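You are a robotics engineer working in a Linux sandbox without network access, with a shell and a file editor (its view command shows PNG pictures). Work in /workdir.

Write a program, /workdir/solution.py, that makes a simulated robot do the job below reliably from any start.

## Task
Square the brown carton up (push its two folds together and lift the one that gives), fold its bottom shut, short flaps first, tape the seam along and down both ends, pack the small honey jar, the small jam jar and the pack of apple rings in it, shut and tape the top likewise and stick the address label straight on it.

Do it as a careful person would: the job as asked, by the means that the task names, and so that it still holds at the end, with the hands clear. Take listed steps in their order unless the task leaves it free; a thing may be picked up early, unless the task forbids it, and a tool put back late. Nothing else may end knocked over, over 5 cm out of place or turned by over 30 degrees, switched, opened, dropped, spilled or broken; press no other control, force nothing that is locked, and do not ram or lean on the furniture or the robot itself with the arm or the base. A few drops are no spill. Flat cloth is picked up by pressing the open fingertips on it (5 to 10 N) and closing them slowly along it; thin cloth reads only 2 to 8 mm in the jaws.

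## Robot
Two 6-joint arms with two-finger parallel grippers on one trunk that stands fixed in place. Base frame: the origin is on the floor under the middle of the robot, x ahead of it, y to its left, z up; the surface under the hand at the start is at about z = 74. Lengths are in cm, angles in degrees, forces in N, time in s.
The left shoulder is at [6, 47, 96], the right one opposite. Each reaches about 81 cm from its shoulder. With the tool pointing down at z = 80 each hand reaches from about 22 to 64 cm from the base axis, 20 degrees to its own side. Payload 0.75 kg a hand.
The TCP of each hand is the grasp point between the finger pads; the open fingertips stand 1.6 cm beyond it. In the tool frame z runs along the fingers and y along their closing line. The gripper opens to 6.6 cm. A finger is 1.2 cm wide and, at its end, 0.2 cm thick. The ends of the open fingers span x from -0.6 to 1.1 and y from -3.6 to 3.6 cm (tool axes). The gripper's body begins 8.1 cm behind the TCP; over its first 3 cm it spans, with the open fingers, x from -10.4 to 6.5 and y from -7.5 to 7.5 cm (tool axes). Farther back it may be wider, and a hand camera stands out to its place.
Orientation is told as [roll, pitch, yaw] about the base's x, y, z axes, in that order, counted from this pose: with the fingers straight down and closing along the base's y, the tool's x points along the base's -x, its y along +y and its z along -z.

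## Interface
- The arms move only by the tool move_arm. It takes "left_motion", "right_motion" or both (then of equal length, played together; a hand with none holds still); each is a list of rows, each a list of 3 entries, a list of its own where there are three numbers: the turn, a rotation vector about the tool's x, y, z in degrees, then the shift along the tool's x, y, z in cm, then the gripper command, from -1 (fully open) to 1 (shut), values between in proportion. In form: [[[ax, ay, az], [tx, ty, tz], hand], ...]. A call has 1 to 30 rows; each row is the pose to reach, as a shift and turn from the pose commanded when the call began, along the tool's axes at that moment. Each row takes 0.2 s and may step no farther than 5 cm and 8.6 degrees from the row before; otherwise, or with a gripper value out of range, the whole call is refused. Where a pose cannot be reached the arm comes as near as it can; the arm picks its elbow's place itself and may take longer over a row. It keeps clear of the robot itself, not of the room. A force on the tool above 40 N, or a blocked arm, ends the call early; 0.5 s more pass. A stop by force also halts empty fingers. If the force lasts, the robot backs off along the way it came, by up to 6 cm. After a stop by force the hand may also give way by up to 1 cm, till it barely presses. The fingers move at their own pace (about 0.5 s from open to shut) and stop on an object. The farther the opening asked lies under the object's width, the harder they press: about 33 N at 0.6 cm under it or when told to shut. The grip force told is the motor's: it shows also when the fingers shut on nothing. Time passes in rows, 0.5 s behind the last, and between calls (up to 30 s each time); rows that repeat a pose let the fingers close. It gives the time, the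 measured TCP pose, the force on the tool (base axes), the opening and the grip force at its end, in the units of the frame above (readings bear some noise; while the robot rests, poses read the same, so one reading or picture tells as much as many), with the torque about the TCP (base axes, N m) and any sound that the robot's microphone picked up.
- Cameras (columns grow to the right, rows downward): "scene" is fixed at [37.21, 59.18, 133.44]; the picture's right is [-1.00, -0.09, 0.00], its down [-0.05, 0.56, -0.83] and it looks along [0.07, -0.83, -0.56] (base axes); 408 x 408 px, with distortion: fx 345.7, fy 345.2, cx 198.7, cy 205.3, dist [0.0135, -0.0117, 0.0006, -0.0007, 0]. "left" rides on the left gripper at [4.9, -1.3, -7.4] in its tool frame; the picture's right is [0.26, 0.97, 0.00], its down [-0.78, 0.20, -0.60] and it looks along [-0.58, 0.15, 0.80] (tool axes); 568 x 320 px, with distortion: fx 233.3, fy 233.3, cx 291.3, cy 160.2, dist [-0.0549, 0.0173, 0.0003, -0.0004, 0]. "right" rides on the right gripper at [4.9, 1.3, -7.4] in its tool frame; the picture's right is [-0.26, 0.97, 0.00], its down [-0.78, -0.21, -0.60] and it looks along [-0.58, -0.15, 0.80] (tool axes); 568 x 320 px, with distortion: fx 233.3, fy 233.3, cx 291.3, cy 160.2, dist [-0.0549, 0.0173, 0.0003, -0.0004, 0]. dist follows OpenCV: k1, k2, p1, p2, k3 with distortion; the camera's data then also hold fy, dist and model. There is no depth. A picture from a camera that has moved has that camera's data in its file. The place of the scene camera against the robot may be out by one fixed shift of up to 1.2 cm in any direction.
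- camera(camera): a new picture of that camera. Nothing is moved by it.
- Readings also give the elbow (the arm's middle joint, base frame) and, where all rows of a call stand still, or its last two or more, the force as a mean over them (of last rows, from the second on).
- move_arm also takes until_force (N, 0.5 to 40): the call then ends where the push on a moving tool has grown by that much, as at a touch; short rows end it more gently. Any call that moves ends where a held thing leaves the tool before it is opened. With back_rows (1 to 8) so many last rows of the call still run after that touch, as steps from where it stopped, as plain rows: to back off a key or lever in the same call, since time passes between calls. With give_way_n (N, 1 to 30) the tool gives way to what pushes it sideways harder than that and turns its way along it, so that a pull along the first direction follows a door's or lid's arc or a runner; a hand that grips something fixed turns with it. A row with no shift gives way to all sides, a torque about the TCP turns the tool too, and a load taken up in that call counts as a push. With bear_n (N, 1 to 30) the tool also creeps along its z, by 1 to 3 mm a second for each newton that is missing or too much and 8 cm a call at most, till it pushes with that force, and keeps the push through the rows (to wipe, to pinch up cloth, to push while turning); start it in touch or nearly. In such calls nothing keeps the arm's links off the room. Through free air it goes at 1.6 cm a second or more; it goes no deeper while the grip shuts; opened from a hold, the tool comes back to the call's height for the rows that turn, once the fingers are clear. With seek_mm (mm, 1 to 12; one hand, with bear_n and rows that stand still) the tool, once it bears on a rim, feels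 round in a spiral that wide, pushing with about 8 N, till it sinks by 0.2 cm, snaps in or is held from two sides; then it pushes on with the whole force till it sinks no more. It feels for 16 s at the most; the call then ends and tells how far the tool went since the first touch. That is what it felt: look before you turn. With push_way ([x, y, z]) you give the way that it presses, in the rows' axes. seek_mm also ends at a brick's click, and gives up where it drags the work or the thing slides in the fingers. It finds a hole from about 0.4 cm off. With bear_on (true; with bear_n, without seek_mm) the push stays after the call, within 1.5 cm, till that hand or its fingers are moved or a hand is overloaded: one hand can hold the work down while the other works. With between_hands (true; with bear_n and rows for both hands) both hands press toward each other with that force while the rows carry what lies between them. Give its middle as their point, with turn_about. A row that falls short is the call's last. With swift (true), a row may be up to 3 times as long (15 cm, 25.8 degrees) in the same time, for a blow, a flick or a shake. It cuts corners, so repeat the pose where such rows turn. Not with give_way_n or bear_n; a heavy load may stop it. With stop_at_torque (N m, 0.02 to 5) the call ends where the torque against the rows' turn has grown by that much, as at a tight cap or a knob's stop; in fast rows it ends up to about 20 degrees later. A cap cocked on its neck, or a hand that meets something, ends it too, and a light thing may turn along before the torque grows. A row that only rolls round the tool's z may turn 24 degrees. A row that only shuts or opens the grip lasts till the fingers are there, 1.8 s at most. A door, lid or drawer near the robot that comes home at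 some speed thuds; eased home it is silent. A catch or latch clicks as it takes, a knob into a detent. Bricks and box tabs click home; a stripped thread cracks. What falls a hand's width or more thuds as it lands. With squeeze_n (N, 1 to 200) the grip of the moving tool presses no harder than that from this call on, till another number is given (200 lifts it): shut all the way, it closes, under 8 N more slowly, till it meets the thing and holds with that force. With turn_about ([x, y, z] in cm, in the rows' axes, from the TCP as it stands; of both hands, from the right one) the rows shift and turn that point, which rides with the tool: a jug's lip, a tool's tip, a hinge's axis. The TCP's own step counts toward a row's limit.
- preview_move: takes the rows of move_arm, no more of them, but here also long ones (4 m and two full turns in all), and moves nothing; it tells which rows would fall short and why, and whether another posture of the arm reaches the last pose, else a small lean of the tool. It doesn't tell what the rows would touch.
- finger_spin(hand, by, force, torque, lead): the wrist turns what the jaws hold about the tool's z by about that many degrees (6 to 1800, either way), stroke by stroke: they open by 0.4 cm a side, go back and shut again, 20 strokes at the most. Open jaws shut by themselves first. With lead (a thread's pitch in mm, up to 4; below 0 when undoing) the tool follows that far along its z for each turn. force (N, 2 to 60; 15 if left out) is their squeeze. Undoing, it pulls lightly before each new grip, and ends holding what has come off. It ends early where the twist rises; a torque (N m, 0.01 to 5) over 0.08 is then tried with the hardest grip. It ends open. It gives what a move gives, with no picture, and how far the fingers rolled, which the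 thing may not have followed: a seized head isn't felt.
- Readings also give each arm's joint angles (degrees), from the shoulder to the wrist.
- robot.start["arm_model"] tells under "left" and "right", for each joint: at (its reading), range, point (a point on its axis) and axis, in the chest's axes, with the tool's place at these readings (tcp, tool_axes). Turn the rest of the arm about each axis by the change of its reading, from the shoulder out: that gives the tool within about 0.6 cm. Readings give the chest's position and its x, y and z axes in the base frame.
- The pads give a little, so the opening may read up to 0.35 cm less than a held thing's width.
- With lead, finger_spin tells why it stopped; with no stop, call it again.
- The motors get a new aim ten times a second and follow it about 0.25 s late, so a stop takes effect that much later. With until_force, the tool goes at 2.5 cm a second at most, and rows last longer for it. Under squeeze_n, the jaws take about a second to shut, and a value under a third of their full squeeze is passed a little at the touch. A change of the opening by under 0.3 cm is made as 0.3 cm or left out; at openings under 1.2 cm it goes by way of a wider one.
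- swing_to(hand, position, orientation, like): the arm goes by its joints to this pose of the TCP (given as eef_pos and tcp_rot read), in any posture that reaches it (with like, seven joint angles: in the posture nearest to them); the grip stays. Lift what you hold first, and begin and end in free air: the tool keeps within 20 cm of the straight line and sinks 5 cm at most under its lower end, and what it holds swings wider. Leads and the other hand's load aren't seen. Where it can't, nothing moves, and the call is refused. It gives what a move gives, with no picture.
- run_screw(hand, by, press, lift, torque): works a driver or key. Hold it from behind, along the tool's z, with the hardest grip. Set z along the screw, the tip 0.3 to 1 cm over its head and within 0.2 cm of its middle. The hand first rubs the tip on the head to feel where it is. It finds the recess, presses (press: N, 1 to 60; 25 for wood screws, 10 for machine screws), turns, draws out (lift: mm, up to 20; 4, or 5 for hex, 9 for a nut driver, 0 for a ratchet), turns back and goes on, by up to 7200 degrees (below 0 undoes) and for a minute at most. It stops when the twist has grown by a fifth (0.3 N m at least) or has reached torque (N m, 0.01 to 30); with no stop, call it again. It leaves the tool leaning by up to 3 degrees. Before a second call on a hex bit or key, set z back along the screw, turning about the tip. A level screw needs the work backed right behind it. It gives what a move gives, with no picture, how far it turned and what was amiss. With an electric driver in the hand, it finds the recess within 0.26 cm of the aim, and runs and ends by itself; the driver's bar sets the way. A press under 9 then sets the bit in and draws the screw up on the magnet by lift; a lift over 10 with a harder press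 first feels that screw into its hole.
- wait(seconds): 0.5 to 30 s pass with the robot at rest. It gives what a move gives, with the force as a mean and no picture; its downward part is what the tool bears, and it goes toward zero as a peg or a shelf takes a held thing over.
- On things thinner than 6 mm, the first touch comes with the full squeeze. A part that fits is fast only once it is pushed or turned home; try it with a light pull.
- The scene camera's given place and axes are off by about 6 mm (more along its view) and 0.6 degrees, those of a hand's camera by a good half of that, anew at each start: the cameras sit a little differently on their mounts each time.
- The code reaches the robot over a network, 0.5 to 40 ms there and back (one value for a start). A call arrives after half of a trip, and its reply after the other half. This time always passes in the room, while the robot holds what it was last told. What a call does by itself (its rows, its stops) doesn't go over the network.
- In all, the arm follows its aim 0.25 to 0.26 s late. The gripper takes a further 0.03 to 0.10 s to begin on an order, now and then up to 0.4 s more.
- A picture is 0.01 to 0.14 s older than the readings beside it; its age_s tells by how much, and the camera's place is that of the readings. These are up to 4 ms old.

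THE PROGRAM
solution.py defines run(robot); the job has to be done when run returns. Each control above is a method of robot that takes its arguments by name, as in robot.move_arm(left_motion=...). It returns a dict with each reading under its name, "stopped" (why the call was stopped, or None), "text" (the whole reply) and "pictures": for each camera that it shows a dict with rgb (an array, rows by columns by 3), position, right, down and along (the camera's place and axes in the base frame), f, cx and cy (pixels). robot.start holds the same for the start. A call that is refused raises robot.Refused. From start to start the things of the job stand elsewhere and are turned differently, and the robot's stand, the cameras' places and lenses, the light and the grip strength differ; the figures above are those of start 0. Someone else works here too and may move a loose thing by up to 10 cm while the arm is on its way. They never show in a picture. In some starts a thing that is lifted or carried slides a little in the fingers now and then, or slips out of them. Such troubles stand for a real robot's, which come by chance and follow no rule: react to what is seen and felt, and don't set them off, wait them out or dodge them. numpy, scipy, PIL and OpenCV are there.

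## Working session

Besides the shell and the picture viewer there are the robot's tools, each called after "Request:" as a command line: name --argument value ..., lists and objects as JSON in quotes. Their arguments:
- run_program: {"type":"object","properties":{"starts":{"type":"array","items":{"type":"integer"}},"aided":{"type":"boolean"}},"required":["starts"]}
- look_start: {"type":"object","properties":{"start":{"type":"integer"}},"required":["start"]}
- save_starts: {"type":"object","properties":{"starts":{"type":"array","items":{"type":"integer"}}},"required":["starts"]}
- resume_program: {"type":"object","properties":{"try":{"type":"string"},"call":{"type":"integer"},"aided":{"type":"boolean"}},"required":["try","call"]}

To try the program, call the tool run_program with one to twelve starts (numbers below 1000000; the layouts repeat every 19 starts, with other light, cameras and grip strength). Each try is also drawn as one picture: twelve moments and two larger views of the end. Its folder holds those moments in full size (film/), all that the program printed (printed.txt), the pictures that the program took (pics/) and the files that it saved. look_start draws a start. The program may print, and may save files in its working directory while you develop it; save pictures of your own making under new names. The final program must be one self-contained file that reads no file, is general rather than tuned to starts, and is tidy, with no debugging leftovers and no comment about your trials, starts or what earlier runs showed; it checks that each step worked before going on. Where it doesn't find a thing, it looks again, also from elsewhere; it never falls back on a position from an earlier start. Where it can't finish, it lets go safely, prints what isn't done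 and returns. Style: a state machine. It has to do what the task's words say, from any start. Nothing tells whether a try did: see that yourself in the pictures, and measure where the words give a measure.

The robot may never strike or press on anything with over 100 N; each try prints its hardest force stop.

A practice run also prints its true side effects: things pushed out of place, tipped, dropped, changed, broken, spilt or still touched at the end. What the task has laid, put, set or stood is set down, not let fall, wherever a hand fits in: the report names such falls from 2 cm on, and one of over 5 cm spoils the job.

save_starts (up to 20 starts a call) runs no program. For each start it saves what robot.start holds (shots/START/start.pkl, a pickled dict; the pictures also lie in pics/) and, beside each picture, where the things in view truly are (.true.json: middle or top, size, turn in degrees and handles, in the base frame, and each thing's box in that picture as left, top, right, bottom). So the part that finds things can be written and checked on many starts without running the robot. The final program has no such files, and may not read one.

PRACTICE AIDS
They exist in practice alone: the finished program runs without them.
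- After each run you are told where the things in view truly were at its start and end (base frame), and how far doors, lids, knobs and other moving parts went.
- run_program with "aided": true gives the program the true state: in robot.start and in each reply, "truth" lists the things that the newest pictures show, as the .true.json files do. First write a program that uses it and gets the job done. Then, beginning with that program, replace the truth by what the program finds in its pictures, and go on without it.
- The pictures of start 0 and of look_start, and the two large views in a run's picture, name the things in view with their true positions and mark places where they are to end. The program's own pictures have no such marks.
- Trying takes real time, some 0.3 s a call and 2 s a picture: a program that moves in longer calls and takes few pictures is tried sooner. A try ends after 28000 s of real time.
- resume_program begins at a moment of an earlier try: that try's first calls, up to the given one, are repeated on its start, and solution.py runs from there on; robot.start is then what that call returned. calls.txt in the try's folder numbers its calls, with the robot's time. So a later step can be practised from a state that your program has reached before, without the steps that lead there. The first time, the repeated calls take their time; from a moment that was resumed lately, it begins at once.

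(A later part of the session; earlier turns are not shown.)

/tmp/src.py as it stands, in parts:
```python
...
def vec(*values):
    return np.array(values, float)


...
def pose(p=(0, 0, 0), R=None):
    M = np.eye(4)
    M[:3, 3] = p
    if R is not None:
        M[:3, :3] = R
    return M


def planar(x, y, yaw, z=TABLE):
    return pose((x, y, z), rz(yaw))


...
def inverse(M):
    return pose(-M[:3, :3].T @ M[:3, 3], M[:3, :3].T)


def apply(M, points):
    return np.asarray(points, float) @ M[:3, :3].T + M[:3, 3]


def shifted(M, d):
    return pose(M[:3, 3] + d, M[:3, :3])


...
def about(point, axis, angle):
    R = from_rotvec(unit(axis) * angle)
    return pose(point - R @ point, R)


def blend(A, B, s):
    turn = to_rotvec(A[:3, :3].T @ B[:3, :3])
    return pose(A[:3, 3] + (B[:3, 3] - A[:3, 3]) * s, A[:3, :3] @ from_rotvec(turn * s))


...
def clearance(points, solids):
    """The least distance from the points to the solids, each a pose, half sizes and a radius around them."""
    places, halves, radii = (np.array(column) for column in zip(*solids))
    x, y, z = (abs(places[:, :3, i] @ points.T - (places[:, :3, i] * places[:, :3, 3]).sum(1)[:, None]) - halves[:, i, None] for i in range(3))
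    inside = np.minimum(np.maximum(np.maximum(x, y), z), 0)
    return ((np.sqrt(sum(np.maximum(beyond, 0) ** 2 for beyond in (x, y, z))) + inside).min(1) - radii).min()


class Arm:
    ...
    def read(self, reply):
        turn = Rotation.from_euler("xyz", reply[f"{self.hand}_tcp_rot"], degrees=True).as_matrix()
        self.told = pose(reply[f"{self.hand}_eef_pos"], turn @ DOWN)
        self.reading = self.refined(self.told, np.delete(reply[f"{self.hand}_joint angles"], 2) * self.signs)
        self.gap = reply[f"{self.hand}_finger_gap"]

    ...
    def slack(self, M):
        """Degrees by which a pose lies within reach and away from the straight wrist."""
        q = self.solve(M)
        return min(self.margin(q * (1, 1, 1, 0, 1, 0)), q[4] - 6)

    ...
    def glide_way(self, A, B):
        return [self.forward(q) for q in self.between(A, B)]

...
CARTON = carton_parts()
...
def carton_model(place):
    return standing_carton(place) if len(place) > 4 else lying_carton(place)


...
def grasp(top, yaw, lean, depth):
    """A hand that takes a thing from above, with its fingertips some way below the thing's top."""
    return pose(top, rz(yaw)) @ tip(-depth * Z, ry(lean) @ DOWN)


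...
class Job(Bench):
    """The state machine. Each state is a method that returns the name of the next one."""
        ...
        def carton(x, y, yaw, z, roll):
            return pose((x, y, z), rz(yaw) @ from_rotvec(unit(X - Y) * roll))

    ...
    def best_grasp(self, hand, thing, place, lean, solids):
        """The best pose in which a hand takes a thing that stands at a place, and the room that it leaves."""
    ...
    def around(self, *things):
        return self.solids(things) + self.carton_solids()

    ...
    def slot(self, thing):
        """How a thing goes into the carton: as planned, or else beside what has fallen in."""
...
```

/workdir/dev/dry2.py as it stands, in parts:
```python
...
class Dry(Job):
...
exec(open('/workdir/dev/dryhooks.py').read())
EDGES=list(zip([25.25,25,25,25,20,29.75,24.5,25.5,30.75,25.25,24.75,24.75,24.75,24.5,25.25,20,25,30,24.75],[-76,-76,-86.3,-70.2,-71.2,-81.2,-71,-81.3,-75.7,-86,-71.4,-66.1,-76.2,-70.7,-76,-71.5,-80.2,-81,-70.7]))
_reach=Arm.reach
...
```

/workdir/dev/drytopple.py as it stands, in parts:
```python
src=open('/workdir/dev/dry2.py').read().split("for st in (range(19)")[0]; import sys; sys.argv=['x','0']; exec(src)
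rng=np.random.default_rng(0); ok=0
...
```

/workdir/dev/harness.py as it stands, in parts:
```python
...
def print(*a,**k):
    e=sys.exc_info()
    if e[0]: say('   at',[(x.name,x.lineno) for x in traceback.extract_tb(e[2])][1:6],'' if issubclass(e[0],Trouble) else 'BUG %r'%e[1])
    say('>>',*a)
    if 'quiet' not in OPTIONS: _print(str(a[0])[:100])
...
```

```bash
cd /workdir && cat dev/dryhooks.py; cat > dev/drylift.py <<'E'
src=open('/workdir/dev/dry2.py').read()
hook='''
_put=Job.put_in
def put_in(s):
    thing=s.good; good,F,arm=s.slot(thing),s.frame,s.arms["right"]; place=s.places[thing.name]
    M,room=s.best_grasp("right",thing,place,good.lean,s.around(thing))
    above=F@grasp(vec(good.u/2,good.w/2,9.5+good.height),good.yaw+90,good.lean,2.2)
    H=inverse(M)@planar(*place); outline=np.vstack([p.points[::3] for p in thing.parts])
    panels=[(P@pose(part.points.mean(0)),np.ptp(part.points,axis=0)/2,0) for part,P in zip(CARTON,carton_model(s.carton))]
    res=[]
    for tilt in (0,4,8,12,18):
        top=about(M[:3,3]+19*Z,np.cross(M[:3,3]-arm.shoulder,Z),tilt)@shifted(M,19*Z)
        way=[blend(shifted(M,6*Z),top,k) for k in (0,.33,.66)]+arm.glide_way(top,above)
        res.append('%d: sl %.0f cl %.1f tl %.0f'%(tilt,arm.slack(top),min(clearance(apply(W@H,outline),panels) for W in way),max(np.degrees(np.arccos(min((W@H)[2,2],1))) for W in way)))
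    print('  L%d %s at %s edge %.0f carton %s | %s'%(st,thing.name[:5],place[:2].round(),place[0]-s.near_edge,s.carton[:3].round(),' | '.join(res)),flush=True)
    return _put(s)
Dry.put_in=put_in
'''
exec(src.replace("EDGES=list(",hook+"EDGES=list("))
E
(python3 dev/drylift.py 0,1,2,3,4,5,6,7,8,9 stop=take_label > /tmp/o1 & python3 dev/drylift.py 10,11,12,13,14,15,16,17,18 stop=take_label > /tmp/o2; wait; cat /tmp/o1 /tmp/o2 | grep '^  L' | sed -e 's/\. \+/ /g' -e 's/\[ \+/[/g' -e 's/\.\]/]/g')
```

```text
def prepare(job,state): pass
def describe(job,state,new):
    if state=='align' and new=='square': return ' %s %.1f %s'%(job.carton[:3].round(),min(c[0] for c in job.squaring_choices(job.frame)),[c[1] for c in job.squaring_choices(job.frame)][1:])
    if state=='stand_up' and abs(job.spot-(39,-17,-50)).max()>0: return ' %s %.1f'%job.work_spot(RIM_ON_FLAPS)
    if state=='turn_over': return ' %s'%job.carton[:3]
    if state=='hand_over': return ' %s%s'%(job.good.name[0],job.places[job.good.name][:3].round())
    if state=='press_shut': return ' w%.1f'%job.wrist_room(job.frame)
    if state=='return_gun' and abs(job.places[GUN.name]-job.gun_home).max()>0: return ' %s'%(job.places[GUN.name]-job.gun_home)[:2]
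    if state=='turn_round': return ' %s'%job.spot
    return ''
  L0 honey at [36 1] edge 10 carton [39 -17 -50] | 0: sl -9 cl 2.8 tl 2 | 4: sl 10 cl 2.5 tl 4 | 8: sl 21 cl 2.3 tl 8 | 12: sl 29 cl 2.1 tl 12 | 18: sl 40 cl 1.8 tl 18
  L0 jam j at [34 1] edge 9 carton [39 -17 -50] | 0: sl -14 cl 2.3 tl 6 | 4: sl -10 cl 2.3 tl 6 | 8: sl 9 cl 2.2 tl 8 | 12: sl 20 cl 1.9 tl 12 | 18: sl 32 cl 1.6 tl 18
  L0 pack  at [30 -0] edge 4 carton [39 -17 -50] | 0: sl 28 cl 2.4 tl 0 | 4: sl 35 cl 2.3 tl 4 | 8: sl 41 cl 2.1 tl 8 | 12: sl 45 cl 1.9 tl 12 | 18: sl 49 cl 1.6 tl 18
  L1 honey at [35 4] edge 10 carton [39 -17 -50] | 0: sl -14 cl 2.9 tl 5 | 4: sl -9 cl 2.9 tl 5 | 8: sl 12 cl 2.8 tl 8 | 12: sl 23 cl 2.7 tl 12 | 18: sl 34 cl 2.4 tl 18
  L1 jam j at [34 4] edge 9 carton [39 -17 -50] | 0: sl -18 cl 2.5 tl 7 | 4: sl -12 cl 2.5 tl 8 | 8: sl -2 cl 2.5 tl 8 | 12: sl 15 cl 2.2 tl 12 | 18: sl 28 cl 1.9 tl 18
  L1 pack  at [34 4] edge 9 carton [39 -17 -50] | 0: sl -18 cl 2.9 tl 8 | 4: sl -12 cl 2.9 tl 8 | 8: sl -1 cl 2.9 tl 8 | 12: sl 15 cl 2.7 tl 12 | 18: sl 29 cl 2.2 tl 18
  L2 jam j at [40 4] edge 15 carton [39 -17 -50] | 0: sl -18 cl 2.2 tl 8 | 4: sl -12 cl 2.2 tl 8 | 8: sl -0 cl 2.2 tl 9 | 12: sl 16 cl 1.7 tl 12 | 18: sl 29 cl 1.3 tl 18
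  L2 honey at [40 2] edge 15 carton [39 -17 -50] | 0: sl -19 cl 2.9 tl 8 | 4: sl -14 cl 2.9 tl 9 | 8: sl -8 cl 2.9 tl 9 | 12: sl 13 cl 2.8 tl 12 | 18: sl 28 cl 2.3 tl 18
  L2 pack  at [32 5] edge 7 carton [39 -17 -50] | 0: sl -17 cl 2.9 tl 7 | 4: sl -12 cl 2.9 tl 8 | 8: sl 1 cl 2.9 tl 8 | 12: sl 16 cl 2.7 tl 12 | 18: sl 30 cl 2.4 tl 18
  L3 honey at [32 1] edge 8 carton [39 -17 -50] | 0: sl 14 cl 2.5 tl 1 | 4: sl 24 cl 2.4 tl 4 | 8: sl 31 cl 2.3 tl 8 | 12: sl 38 cl 2.2 tl 12 | 18: sl 44 cl 2.1 tl 18
  L3 jam j at [34 1] edge 9 carton [39 -17 -50] | 0: sl -14 cl 2.3 tl 6 | 4: sl -10 cl 2.3 tl 6 | 8: sl 9 cl 2.2 tl 8 | 12: sl 20 cl 1.9 tl 12 | 18: sl 32 cl 1.7 tl 18
  L3 pack  at [34 2] edge 9 carton [39 -17 -50] | 0: sl -12 cl 2.6 tl 3 | 4: sl 2 cl 2.6 tl 4 | 8: sl 17 cl 2.2 tl 8 | 12: sl 26 cl 1.9 tl 12 | 18: sl 37 cl 1.5 tl 18
  L4 honey at [34 1] edge 14 carton [38 -17 -50] | 0: sl 2 cl 2.8 tl 1 | 4: sl 16 cl 2.5 tl 4 | 8: sl 26 cl 2.3 tl 8 | 12: sl 33 cl 2.1 tl 12 | 18: sl 42 cl 1.8 tl 18
  L4 jam j at [34 1] edge 14 carton [38 -17 -50] | 0: sl 15 cl 2.0 tl 4 | 4: sl 24 cl 1.8 tl 6 | 8: sl 32 cl 1.6 tl 8 | 12: sl 38 cl 1.4 tl 12 | 18: sl 43 cl 1.2 tl 18
  L4 pack  at [34 2] edge 14 carton [38 -17 -50] | 0: sl -12 cl 2.4 tl 3 | 4: sl 2 cl 2.4 tl 4 | 8: sl 17 cl 2.0 tl 8 | 12: sl 26 cl 1.7 tl 12 | 18: sl 37 cl 1.4 tl 18
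  L5 honey at [36 1] edge 6 carton [39 -17 -50] | 0: sl -9 cl 2.7 tl 2 | 4: sl 10 cl 2.5 tl 4 | 8: sl 21 cl 2.2 tl 8 | 12: sl 29 cl 2.1 tl 12 | 18: sl 40 cl 1.8 tl 18
  L5 jam j at [34 1] edge 4 carton [39 -17 -50] | 0: sl -14 cl 2.3 tl 6 | 4: sl -10 cl 2.3 tl 6 | 8: sl 9 cl 2.1 tl 8 | 12: sl 20 cl 1.9 tl 12 | 18: sl 32 cl 1.7 tl 18
  L5 pack  at [37 2] edge 7 carton [39 -17 -50] | 0: sl -17 cl 2.2 tl 7 | 4: sl -12 cl 2.2 tl 8 | 8: sl 1 cl 2.2 tl 8 | 12: sl 16 cl 1.7 tl 12 | 18: sl 30 cl 1.2 tl 18
  L6 honey at [36 1] edge 11 carton [39 -17 -50] | 0: sl -9 cl 2.7 tl 2 | 4: sl 10 cl 2.5 tl 4 | 8: sl 21 cl 2.2 tl 8 | 12: sl 29 cl 2.0 tl 12 | 18: sl 40 cl 1.8 tl 18
  L6 jam j at [34 1] edge 10 carton [39 -17 -50] | 0: sl -14 cl 2.3 tl 6 | 4: sl -10 cl 2.3 tl 6 | 8: sl 9 cl 2.2 tl 8 | 12: sl 20 cl 2.0 tl 12 | 18: sl 32 cl 1.6 tl 18
  L6 pack  at [32 2] edge 8 carton [39 -17 -50] | 0: sl -9 cl 2.7 tl 2 | 4: sl 11 cl 2.6 tl 4 | 8: sl 22 cl 2.4 tl 8 | 12: sl 30 cl 2.2 tl 12 | 18: sl 40 cl 1.8 tl 18
  L7 honey at [34 -0] edge 8 carton [37 -20 -46] | 0: sl 18 cl 2.8 tl 1 | 4: sl 27 cl 2.6 tl 4 | 8: sl 34 cl 2.3 tl 8 | 12: sl 40 cl 2.2 tl 12 | 18: sl 45 cl 1.9 tl 18
  L7 jam j at [34 -0] edge 8 carton [37 -20 -46] | 0: sl -15 cl 2.6 tl 6 | 4: sl -11 cl 2.7 tl 7 | 8: sl 5 cl 2.5 tl 8 | 12: sl 18 cl 2.3 tl 12 | 18: sl 30 cl 2.1 tl 18
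  L7 pack  at [32 -0] edge 7 carton [37 -20 -46] | 0: sl 20 cl 2.4 tl 0 | 4: sl 28 cl 2.1 tl 4 | 8: sl 35 cl 1.9 tl 8 | 12: sl 41 cl 1.7 tl 12 | 18: sl 46 cl 1.3 tl 18
  L8 honey at [36 -0] edge 5 carton [38 -20 -46] | 0: sl 12 cl 2.8 tl 1 | 4: sl 22 cl 2.6 tl 4 | 8: sl 30 cl 2.3 tl 8 | 12: sl 37 cl 2.1 tl 12 | 18: sl 44 cl 1.8 tl 18
  L8 jam j at [36 -0] edge 5 carton [38 -20 -46] | 0: sl -15 cl 2.5 tl 6 | 4: sl -11 cl 2.6 tl 7 | 8: sl 5 cl 2.4 tl 8 | 12: sl 18 cl 2.1 tl 12 | 18: sl 30 cl 1.7 tl 18
  L8 pack  at [38 -0] edge 8 carton [38 -20 -46] | 0: sl -11 cl 2.9 tl 3 | 4: sl 4 cl 2.8 tl 4 | 8: sl 18 cl 2.2 tl 8 | 12: sl 27 cl 1.9 tl 12 | 18: sl 37 cl 1.5 tl 18
  L9 jam j at [39 4] edge 14 carton [39 -17 -50] | 0: sl -17 cl 2.2 tl 8 | 4: sl -12 cl 2.2 tl 8 | 8: sl 2 cl 2.2 tl 8 | 12: sl 17 cl 1.8 tl 12 | 18: sl 30 cl 1.2 tl 18
  L9 honey at [40 2] edge 15 carton [39 -17 -50] | 0: sl -19 cl 2.9 tl 8 | 4: sl -14 cl 2.9 tl 9 | 8: sl -8 cl 2.9 tl 9 | 12: sl 13 cl 2.8 tl 12 | 18: sl 28 cl 2.3 tl 18
  L9 pack  at [32 4] edge 6 carton [39 -17 -50] | 0: sl -12 cl 2.9 tl 4 | 4: sl -2 cl 2.9 tl 4 | 8: sl 15 cl 2.8 tl 8 | 12: sl 25 cl 2.7 tl 12 | 18: sl 36 cl 2.2 tl 18
  L10 honey at [36 1] edge 11 carton [39 -17 -50] | 0: sl -9 cl 2.7 tl 2 | 4: sl 10 cl 2.5 tl 4 | 8: sl 21 cl 2.2 tl 8 | 12: sl 29 cl 2.0 tl 12 | 18: sl 40 cl 1.8 tl 18
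  L10 jam j at [34 1] edge 9 carton [39 -17 -50] | 0: sl -14 cl 2.3 tl 6 | 4: sl -10 cl 2.3 tl 6 | 8: sl 9 cl 2.2 tl 8 | 12: sl 20 cl 2.0 tl 12 | 18: sl 32 cl 1.6 tl 18
  L10 pack  at [32 2] edge 8 carton [39 -17 -50] | 0: sl -9 cl 2.7 tl 2 | 4: sl 11 cl 2.5 tl 4 | 8: sl 22 cl 2.2 tl 8 | 12: sl 30 cl 2.0 tl 12 | 18: sl 40 cl 1.6 tl 18
  L11 honey at [34 2] edge 9 carton [38 -16 -46] | 0: sl -11 cl 2.7 tl 3 | 4: sl 3 cl 2.7 tl 4 | 8: sl 17 cl 2.3 tl 8 | 12: sl 26 cl 2.1 tl 12 | 18: sl 37 cl 1.8 tl 18
  L11 jam j at [34 2] edge 9 carton [38 -16 -46] | 0: sl -11 cl 2.2 tl 4 | 4: sl 3 cl 2.1 tl 5 | 8: sl 17 cl 1.8 tl 8 | 12: sl 26 cl 1.5 tl 12 | 18: sl 36 cl 1.2 tl 18
  L11 pack  at [32 2] edge 8 carton [38 -16 -46] | 0: sl -9 cl 2.6 tl 2 | 4: sl 11 cl 2.3 tl 4 | 8: sl 22 cl 2.0 tl 8 | 12: sl 30 cl 1.9 tl 12 | 18: sl 40 cl 1.5 tl 18
  L12 honey at [32 1] edge 8 carton [39 -17 -50] | 0: sl 14 cl 2.5 tl 1 | 4: sl 24 cl 2.4 tl 4 | 8: sl 31 cl 2.3 tl 8 | 12: sl 38 cl 2.3 tl 12 | 18: sl 44 cl 2.0 tl 18
  L12 jam j at [34 1] edge 9 carton [39 -17 -50] | 0: sl -14 cl 2.4 tl 6 | 4: sl -10 cl 2.3 tl 6 | 8: sl 9 cl 2.2 tl 8 | 12: sl 20 cl 1.9 tl 12 | 18: sl 32 cl 1.6 tl 18
  L12 pack  at [34 2] edge 9 carton [39 -17 -50] | 0: sl -12 cl 2.6 tl 3 | 4: sl 2 cl 2.6 tl 4 | 8: sl 17 cl 2.2 tl 8 | 12: sl 26 cl 1.9 tl 12 | 18: sl 37 cl 1.5 tl 18
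  L13 honey at [32 1] edge 8 carton [39 -17 -50] | 0: sl 14 cl 2.6 tl 1 | 4: sl 24 cl 2.4 tl 4 | 8: sl 31 cl 2.3 tl 8 | 12: sl 38 cl 2.2 tl 12 | 18: sl 44 cl 2.1 tl 18
  L13 jam j at [34 1] edge 10 carton [39 -17 -50] | 0: sl -14 cl 2.3 tl 6 | 4: sl -10 cl 2.3 tl 6 | 8: sl 9 cl 2.1 tl 8 | 12: sl 20 cl 1.9 tl 12 | 18: sl 32 cl 1.7 tl 18
  L13 pack  at [34 2] edge 10 carton [39 -17 -50] | 0: sl -12 cl 2.6 tl 3 | 4: sl 2 cl 2.6 tl 4 | 8: sl 17 cl 2.2 tl 8 | 12: sl 26 cl 1.9 tl 12 | 18: sl 37 cl 1.5 tl 18
  L14 honey at [32 1] edge 7 carton [39 -17 -50] | 0: sl 14 cl 2.5 tl 1 | 4: sl 24 cl 2.4 tl 4 | 8: sl 31 cl 2.3 tl 8 | 12: sl 38 cl 2.3 tl 12 | 18: sl 44 cl 2.0 tl 18
  L14 jam j at [34 1] edge 9 carton [39 -17 -50] | 0: sl -14 cl 2.3 tl 6 | 4: sl -10 cl 2.3 tl 6 | 8: sl 9 cl 2.1 tl 8 | 12: sl 20 cl 1.9 tl 12 | 18: sl 32 cl 1.7 tl 18
  L14 pack  at [34 2] edge 9 carton [39 -17 -50] | 0: sl -12 cl 2.7 tl 3 | 4: sl 2 cl 2.7 tl 4 | 8: sl 17 cl 2.3 tl 8 | 12: sl 26 cl 2.1 tl 12 | 18: sl 37 cl 1.8 tl 18
  L15 honey at [32 1] edge 12 carton [39 -17 -50] | 0: sl 14 cl 2.6 tl 1 | 4: sl 24 cl 2.4 tl 4 | 8: sl 31 cl 2.3 tl 8 | 12: sl 38 cl 2.1 tl 12 | 18: sl 44 cl 2.0 tl 18
  L15 jam j at [34 1] edge 14 carton [39 -17 -50] | 0: sl -14 cl 2.3 tl 6 | 4: sl -10 cl 2.3 tl 6 | 8: sl 9 cl 2.1 tl 8 | 12: sl 20 cl 1.9 tl 12 | 18: sl 32 cl 1.7 tl 18
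  L15 pack  at [34 2] edge 14 carton [39 -17 -50] | 0: sl -12 cl 2.6 tl 3 | 4: sl 2 cl 2.6 tl 4 | 8: sl 17 cl 2.2 tl 8 | 12: sl 26 cl 1.9 tl 12 | 18: sl 37 cl 1.5 tl 18
  L16 honey at [43 -0] edge 18 carton [37 -20 -46] | 0: sl -15 cl 2.9 tl 6 | 4: sl -10 cl 2.9 tl 6 | 8: sl 9 cl 2.9 tl 8 | 12: sl 21 cl 2.7 tl 12 | 18: sl 33 cl 2.2 tl 18
  L16 jam j at [35 6] edge 10 carton [37 -20 -46] | 0: sl -7 cl 2.6 tl 10 | 4: sl 14 cl 2.1 tl 10 | 8: sl 24 cl 1.7 tl 11 | 12: sl 32 cl 1.4 tl 12 | 18: sl 40 cl 0.9 tl 18
  L16 pack  at [34 1] edge 9 carton [37 -20 -46] | 0: sl -8 cl 3.0 tl 1 | 4: sl 13 cl 2.9 tl 4 | 8: sl 23 cl 2.8 tl 8 | 12: sl 31 cl 2.5 tl 12 | 18: sl 41 cl 2.0 tl 18
  L17 honey at [36 1] edge 6 carton [39 -17 -50] | 0: sl -9 cl 2.7 tl 2 | 4: sl 10 cl 2.5 tl 4 | 8: sl 21 cl 2.2 tl 8 | 12: sl 29 cl 2.0 tl 12 | 18: sl 40 cl 1.8 tl 18
  L17 jam j at [36 1] edge 6 carton [39 -17 -50] | 0: sl -17 cl 2.2 tl 7 | 4: sl -12 cl 2.1 tl 8 | 8: sl -1 cl 2.1 tl 8 | 12: sl 15 cl 1.8 tl 12 | 18: sl 29 cl 1.5 tl 18
  L17 pack  at [36 4] edge 6 carton [39 -17 -50] | 0: sl -19 cl 2.3 tl 9 | 4: sl -14 cl 2.3 tl 9 | 8: sl -9 cl 2.3 tl 9 | 12: sl 12 cl 2.1 tl 12 | 18: sl 27 cl 1.7 tl 18
  L18 honey at [32 1] edge 8 carton [39 -17 -50] | 0: sl 14 cl 2.5 tl 1 | 4: sl 24 cl 2.4 tl 4 | 8: sl 31 cl 2.3 tl 8 | 12: sl 38 cl 2.3 tl 12 | 18: sl 44 cl 2.0 tl 18
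  L18 jam j at [34 1] edge 9 carton [39 -17 -50] | 0: sl -14 cl 2.3 tl 6 | 4: sl -10 cl 2.3 tl 6 | 8: sl 9 cl 2.1 tl 8 | 12: sl 20 cl 1.9 tl 12 | 18: sl 32 cl 1.7 tl 18
  L18 pack  at [34 2] edge 9 carton [39 -17 -50] | 0: sl -12 cl 2.6 tl 3 | 4: sl 2 cl 2.6 tl 4 | 8: sl 17 cl 2.2 tl 8 | 12: sl 26 cl 1.9 tl 12 | 18: sl 37 cl 1.5 tl 18
```

```bash
cd /workdir && grep -n "def turn_over" -A62 dev/src/g_job.py; for s in 448 450; do cat runs/090_start$s/printed.txt; grep -n -i "stop" runs/090_start$s/calls.txt | head; done; tail -3 runs/090_start448/calls.txt; sed -n 262,300p dev/src/b_robot.py
```

```text
678:    def turn_over(self):
679-        """Take the carton by two opposite edges and roll it half a turn about that diagonal."""
680-        start = self.frame @ pose(-6 * Z)
681-        self.spot, _ = self.work_spot(RIM_ON_BOTTOM)
682-        solids, ends = self.solids(), dict(zip(HANDS, (-1, 1)))
683-
684-        def carton(x, y, yaw, z, roll):
685-            return pose((x, y, z), rz(yaw) @ from_rotvec(unit(X - Y) * roll))
686-
687-        def rooms(place):
688-            B = carton(*place, TABLE + 6.1, 180)
689-            yield clearance(apply(B, grid([-10.4, 0, 10.4], [-7.4, 0, 7.4], [0, 6])), solids) - 1
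690-            yield min(self.room(hand, [B @ corner_grip(end, -47, away) for away in (0, 4)], solids) for hand, end in ends.items())
691-
692-        landing, _ = best_of(grid(np.arange(36, 45), np.arange(-26, -7), range(-60, -19, 5)),
693-                             lambda place: 0.03 * np.linalg.norm((place - (*self.spot[:2], -35)) * (1, 1, 0.3)), rooms, 2)
694-
695-        def carry(stages, squeeze=12, lead=0.0, **options):
696-            """The far-reaching left arm has little strength to spare; where it leads, the right one helps to lift it."""
697-            self.rig.move({hand: ([shifted(B @ corner_grip(end, pitch), -end * lead * Z) for B, pitch in stages],
698-                                  [-squeeze * end * B[:3, :3] @ unit((10.35, -7.35, 0)) for B, _ in stages], None)
699-                           for hand, end in ends.items()}, insist=True, **options)
700-            if np.linalg.norm(np.subtract(*(apply(self.arms[hand].tool, TIP * Z) for hand in HANDS))) < 17.8:
701-                raise Trouble("the carton is not between the hands")
702-
703-        aloft = [(carton(39, -15, -45, 98, roll), 0) for roll in range(0, 181, 30)]
704-        for hand, end in ends.items():
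705-            self.travel(hand, [shifted(start @ corner_grip(end, 40, 4), 10 * Z), start @ corner_grip(end, 40)] + [B @ corner_grip(end, 0) for B, _ in aloft[::3]])
706-        self.confirm_carton()
707-        self.rig.move({hand: (start @ corner_grip(end, 40, 3.4), 0, OPEN) for hand, end in ends.items()})
708-        self.rig.move({hand: (start @ corner_grip(end, 40), 0, OPEN) for hand, end in ends.items()}, step=1)
709-        carry([(start, 40)], 10, hold=1)
710-        carry([(shifted(start, 1.3 * Z), 40), (shifted(start, 5 * Z), 32)], 10, 1.3, step=0.7, turn=2)
711-        carry(aloft[:1], step=1, turn=2)
712-        self.carton = np.r_[landing - (0, 0, 90), RIM_ON_BOTTOM, 90, np.zeros(4)]
713-        carry(aloft)
714-        down = carton(*landing, TABLE + 6.1, 180)
715-        carry([(shifted(down, 7 * Z), -40), (shifted(down, 2 * Z), -47)], step=1, turn=2)
716-        carry([(shifted(down, -0.5 * Z), -47)], step=0.5)
717-        self.rig.move({hand: (None, 0, None) for hand in HANDS})
718-        self.rig.move({hand: ([down @ corner_grip(end, -47, 4), shifted(down @ corner_grip(end, -47, 5), 14 * Z)], 0, None) for hand, end in ends.items()})
719-        self.park(*HANDS)
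720-        return "assess"
721-
722-    def flap_grip(self, place):
723-        """The right hand on the near long flap of the carton that stands at a place."""
724-        return planar(*place, self.carton[3]) @ tip(vec(0, -7.175 + 4 * sin(self.carton[NEAR_LONG]), 4), aim(-Z, X))
725-
726-    def slide_carton(self, place):
727-        """Take the standing carton by a long flap and bring it to a place."""
728-        way = [self.flap_grip(stage) for stage in np.linspace(self.carton[:3], place, 5)]
729-        self.approach("right", [backed(way[0], 9)] + way)
730-        self.rig.go("right", way[0], jaws=5.3)
731-        self.grip("right", "carton", 200, 0.05, 0.8)
732-        self.rig.go("right", [shifted(M, 0.3 * Z) for M in way] + way[-1:], step=1.5, turn=4)
733-        self.carton[:3] = place
734-        self.release("right", 4.3)
735-        self.rig.go("right", backed(way[-1], 9))
736-        self.park("right")
737-
738-    def turn_round(self):
739-        self.slide_carton(self.spot)
740-        return "assess"
turn_over: stopped in row 3 (right hand): the force on the tool passed its limit at 40 N (the readings are from after the stop); the commanded pose is now the measured one
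put_in: the jam jar had to be looked for anew
The label lies 2 degrees off the seam's direction.
turn_over: stopped in row 3 (right hand): the force on the tool passed its limit at 40 N (the readings are from after the stop); the commanded pose is now the measured one
The label lies 0 degrees off the seam's direction.
829 1298.5 s camera
830 1299.5 s wait
831 1299.6 s camera
        """
        stations = {hand: self.arms[hand].stations(*way) for hand, way in ways.items()}
        count = max(map(len, stations.values()))
        stations = {hand: way + way[-1:] * (count - len(way)) for hand, way in stations.items()}
        targets = {hand: [] for hand in ways}
        for i in range(1, count):
            pairs = {hand: way[i - 1:i + 1] for hand, way in stations.items()}
            rows = max(np.max(vec(*distance(a[0], b[0]), np.linalg.norm(b[1] - a[1]), 1) / (step, turn, 2, 1)) for a, b in pairs.values())
            for hand, (a, b) in pairs.items():
                targets[hand] += [(blend(a[0], b[0], s), a[1] + (b[1] - a[1]) * s, a[2] + (b[2] - a[2]) * s)
                                  for s in np.linspace(0, 1, int(rows + 0.999) + 1)[1:]]
        targets = {hand: way + way[-1:] * hold for hand, way in targets.items()}
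        for _ in range(6):
            done = self.play(targets, insist, options)
            if done is None:
                return
            targets = {hand: way[done:] for hand, way in targets.items()}
        raise Stopped("the move is cut short again and again")

    def play(self, targets, insist, options):
        """Send the targets as rows. Returns None, or the target to go on from after a harmless stop."""
        commands = {hand: self.arms[hand].commands(way) for hand, way in targets.items()}
        last, rows = {hand: self.arms[hand].command for hand in targets}, []
        for i in range(len(next(iter(targets.values())))):
            parts = max(np.max(vec(*distance(last[hand], commands[hand][i][0])) / (4.9, 8.4)) for hand in targets)
            for s in np.linspace(0, 1, int(parts) + 2)[1:]:
                rows.append((i, {hand: blend(last[hand], commands[hand][i][0], s) for hand in targets}))
            last = rows[-1][1]
        for first in range(0, len(rows), 30):
            batch, motions = rows[first:first + 30], {}
            for hand in targets:
                steps = [(inverse(self.arms[hand].command) @ poses[hand], targets[hand][i][2]) for i, poses in batch]
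                motions[f"{hand}_motion"] = [[to_rotvec(D[:3, :3]).tolist(), D[:3, 3].tolist(), float(1 - 2 * np.clip(jaws / OPEN, 0, 1))]
                                             for D, jaws in steps]
            reply = self.call("move_arm", **motions, **options)
            cut = reply["stopped"] or next((line for line in reply["text"].splitlines() if "hand out of reach" in line), None)
            row = re.search(r"stopped in row (\d+)", cut or "")
            i, poses = batch[min(int(row[1]), len(batch)) - 1 if row else -1]
            for hand in targets:
```

```bash
cd /workdir && python3 - <<'E'
import re
for s in (448,450,449):
    L=[l.split() for l in open('/workdir/runs/090_start%d/calls.txt'%s) if l[0].isdigit()]
    out=[];prev=0
    for l in L:
        t=float(l[1]); out.append((int(l[0]),l[3][0],t-prev)); prev=t
    txt=' '.join('%s%s%s'%('[%d]'%n if n%20==0 else '',k,'%.1f'%d if k=='m' else '') for n,k,d in out if 300<n<560)
    print(s,txt,'\n')
E
```

```text
448 c w c w c s s c w c m1.3 m1.4 m3.1 c w c s s c [320]w c m2.0 m2.0 m5.9 m1.6 m1.9 m6.7 m2.4 m2.8 c w c m2.4 m1.4 m1.9 m1.4 m2.1 m1.4 m3.9 [340]m3.6 m1.1 m6.0 m2.5 m2.5 m2.2 m6.5 m4.0 m6.5 m4.6 m4.3 m1.6 m5.9 m3.2 m3.9 s m0.9 m3.6 m6.5 m3.6 [360]m6.1 m1.3 m1.4 s s m0.9 c w c w c s w c s s s w c s [380]s c w c w c s s s c m1.7 m1.3 m1.8 m2.5 m4.0 m6.6 m0.7 m5.8 m1.5 m1.0 [400]m2.5 m2.6 s s s c w c w c s s c w c m1.4 m2.0 m5.9 m1.3 m1.3 [420]s s m1.4 c w c w c s m1.1 c w c m1.6 m1.9 m1.4 m2.7 m1.2 m1.3 m1.4 [440]m1.3 s s c w c w c s s s m1.3 c w c m1.6 m2.0 m2.3 m3.0 c [460]w c m3.1 m1.5 m1.4 m2.7 s s m1.0 c w c w c s m1.1 c w c m1.6 [480]m1.9 m1.3 m2.8 m1.1 m1.4 m1.3 m1.4 s s c w c w c s s s m1.2 c w [500]c c s w c s s w c s s w c s w c s s c s [520]s w c s s w c s s w c s s w c s s c w c [540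]w c s s s m1.2 c w c m1.6 m2.0 m2.3 m6.6 m0.7 c w c m3.2 m1.5 m1.4 

450 m1.3 m1.3 m3.6 c w c s s c w c m1.9 m1.9 m5.9 m1.6 m1.9 m6.5 m2.4 m2.9 [320]c w c m2.4 m1.3 m1.9 m1.5 m1.9 m1.3 m3.9 m3.5 m1.1 m5.9 m2.6 m2.5 m2.2 m6.5 m3.8 m6.5 m4.5 [340]m4.3 m1.6 m6.1 m3.2 m3.9 s s m0.9 m3.5 m6.6 m3.1 m6.0 m1.3 m1.3 s s m0.9 c w c [360]w c s w c s s w c s c w c w c s s s c m1.6 [380]m1.3 m1.7 m2.6 m3.9 m6.5 m0.7 m6.0 m1.5 m1.0 m2.5 m2.5 s s s c w c w c s [400]s c w c m1.4 m1.9 m5.0 m1.3 m1.4 s s m0.9 c w c w c c s w [420]c s s w c s s w c s s w c s s c w c w c [440]c s w c s s w c s s w c s w c s c w c w [460]c s m1.1 c w c m1.6 m2.4 m1.3 m4.3 m1.1 m1.3 m1.4 m1.3 s s c w c w [480]c s s s m1.2 c w c m1.5 m2.5 m2.3 m2.5 c w c m3.2 m1.5 m1.3 m2.7 s [500]s m0.9 c w c w c s m1.1 c w c m1.6 m2.4 m1.3 m3.5 m1.1 m1.3 m1.3 m1.3 [520]s s c w c w c s s s m1.1 c w c m1.6 m1.9 m2.3 m3.6 c w [540]c m3.1 m1.5 m1.3 m2.7 s s m0.9 c w c w c s m1.1 c w c m1.6 m1.9 

449 m1.5 m6.5 m1.9 w m1.7 s s s m0.9 c w c w c s s c w c [320]m1.2 m2.7 s m1.3 m1.3 m6.5 m2.9 m2.3 w m3.5 s m0.9 s c w c w c s c [340]w c m1.4 m1.3 m6.6 m2.9 w m3.5 s m0.8 c w c w c s s c w c [360]m1.2 m1.4 m3.1 c w c s c w c m2.0 m1.9 m5.9 m1.5 m1.9 m6.6 m3.1 m2.7 c w [380]c m2.5 m1.3 m1.9 m1.3 m1.9 m1.3 m3.9 m3.3 m1.1 m6.0 m2.5 m2.5 m2.2 m6.6 m3.9 m6.5 m4.3 m4.3 m1.5 [400]m5.9 m3.2 m3.9 s s s m0.9 m3.5 m6.6 m3.5 m5.9 m1.3 m1.3 s m0.9 c w c w c [420]s w c s s w c s c w c w c s s s c m1.6 m1.3 m1.8 [440]m2.6 m3.9 m6.5 m0.7 m5.8 m1.5 m1.7 m2.2 s s c w c w c s s c w c [460]m1.5 m1.9 m5.0 m1.3 m1.3 s s m0.9 c w c w c s s m1.1 c w c m1.5 [480]m1.9 m1.3 m7.1 m0.7 m1.1 m1.3 m1.3 m1.3 s s c w c w c s s s m1.2 c [500]w c m1.5 m1.9 m2.4 m2.5 c w c m3.1 m1.5 m1.3 m2.7 s s m0.9 c w c w [520]c s s m1.1 c w c m1.6 m1.9 m1.3 m2.1 m1.1 m1.4 m1.3 m1.3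 s s c w c [540]w c s s s m1.3 c w c m1.6 m1.9 m2.4 m3.5 c w c m3.1 m1.5 m1.3 m2.7 
```

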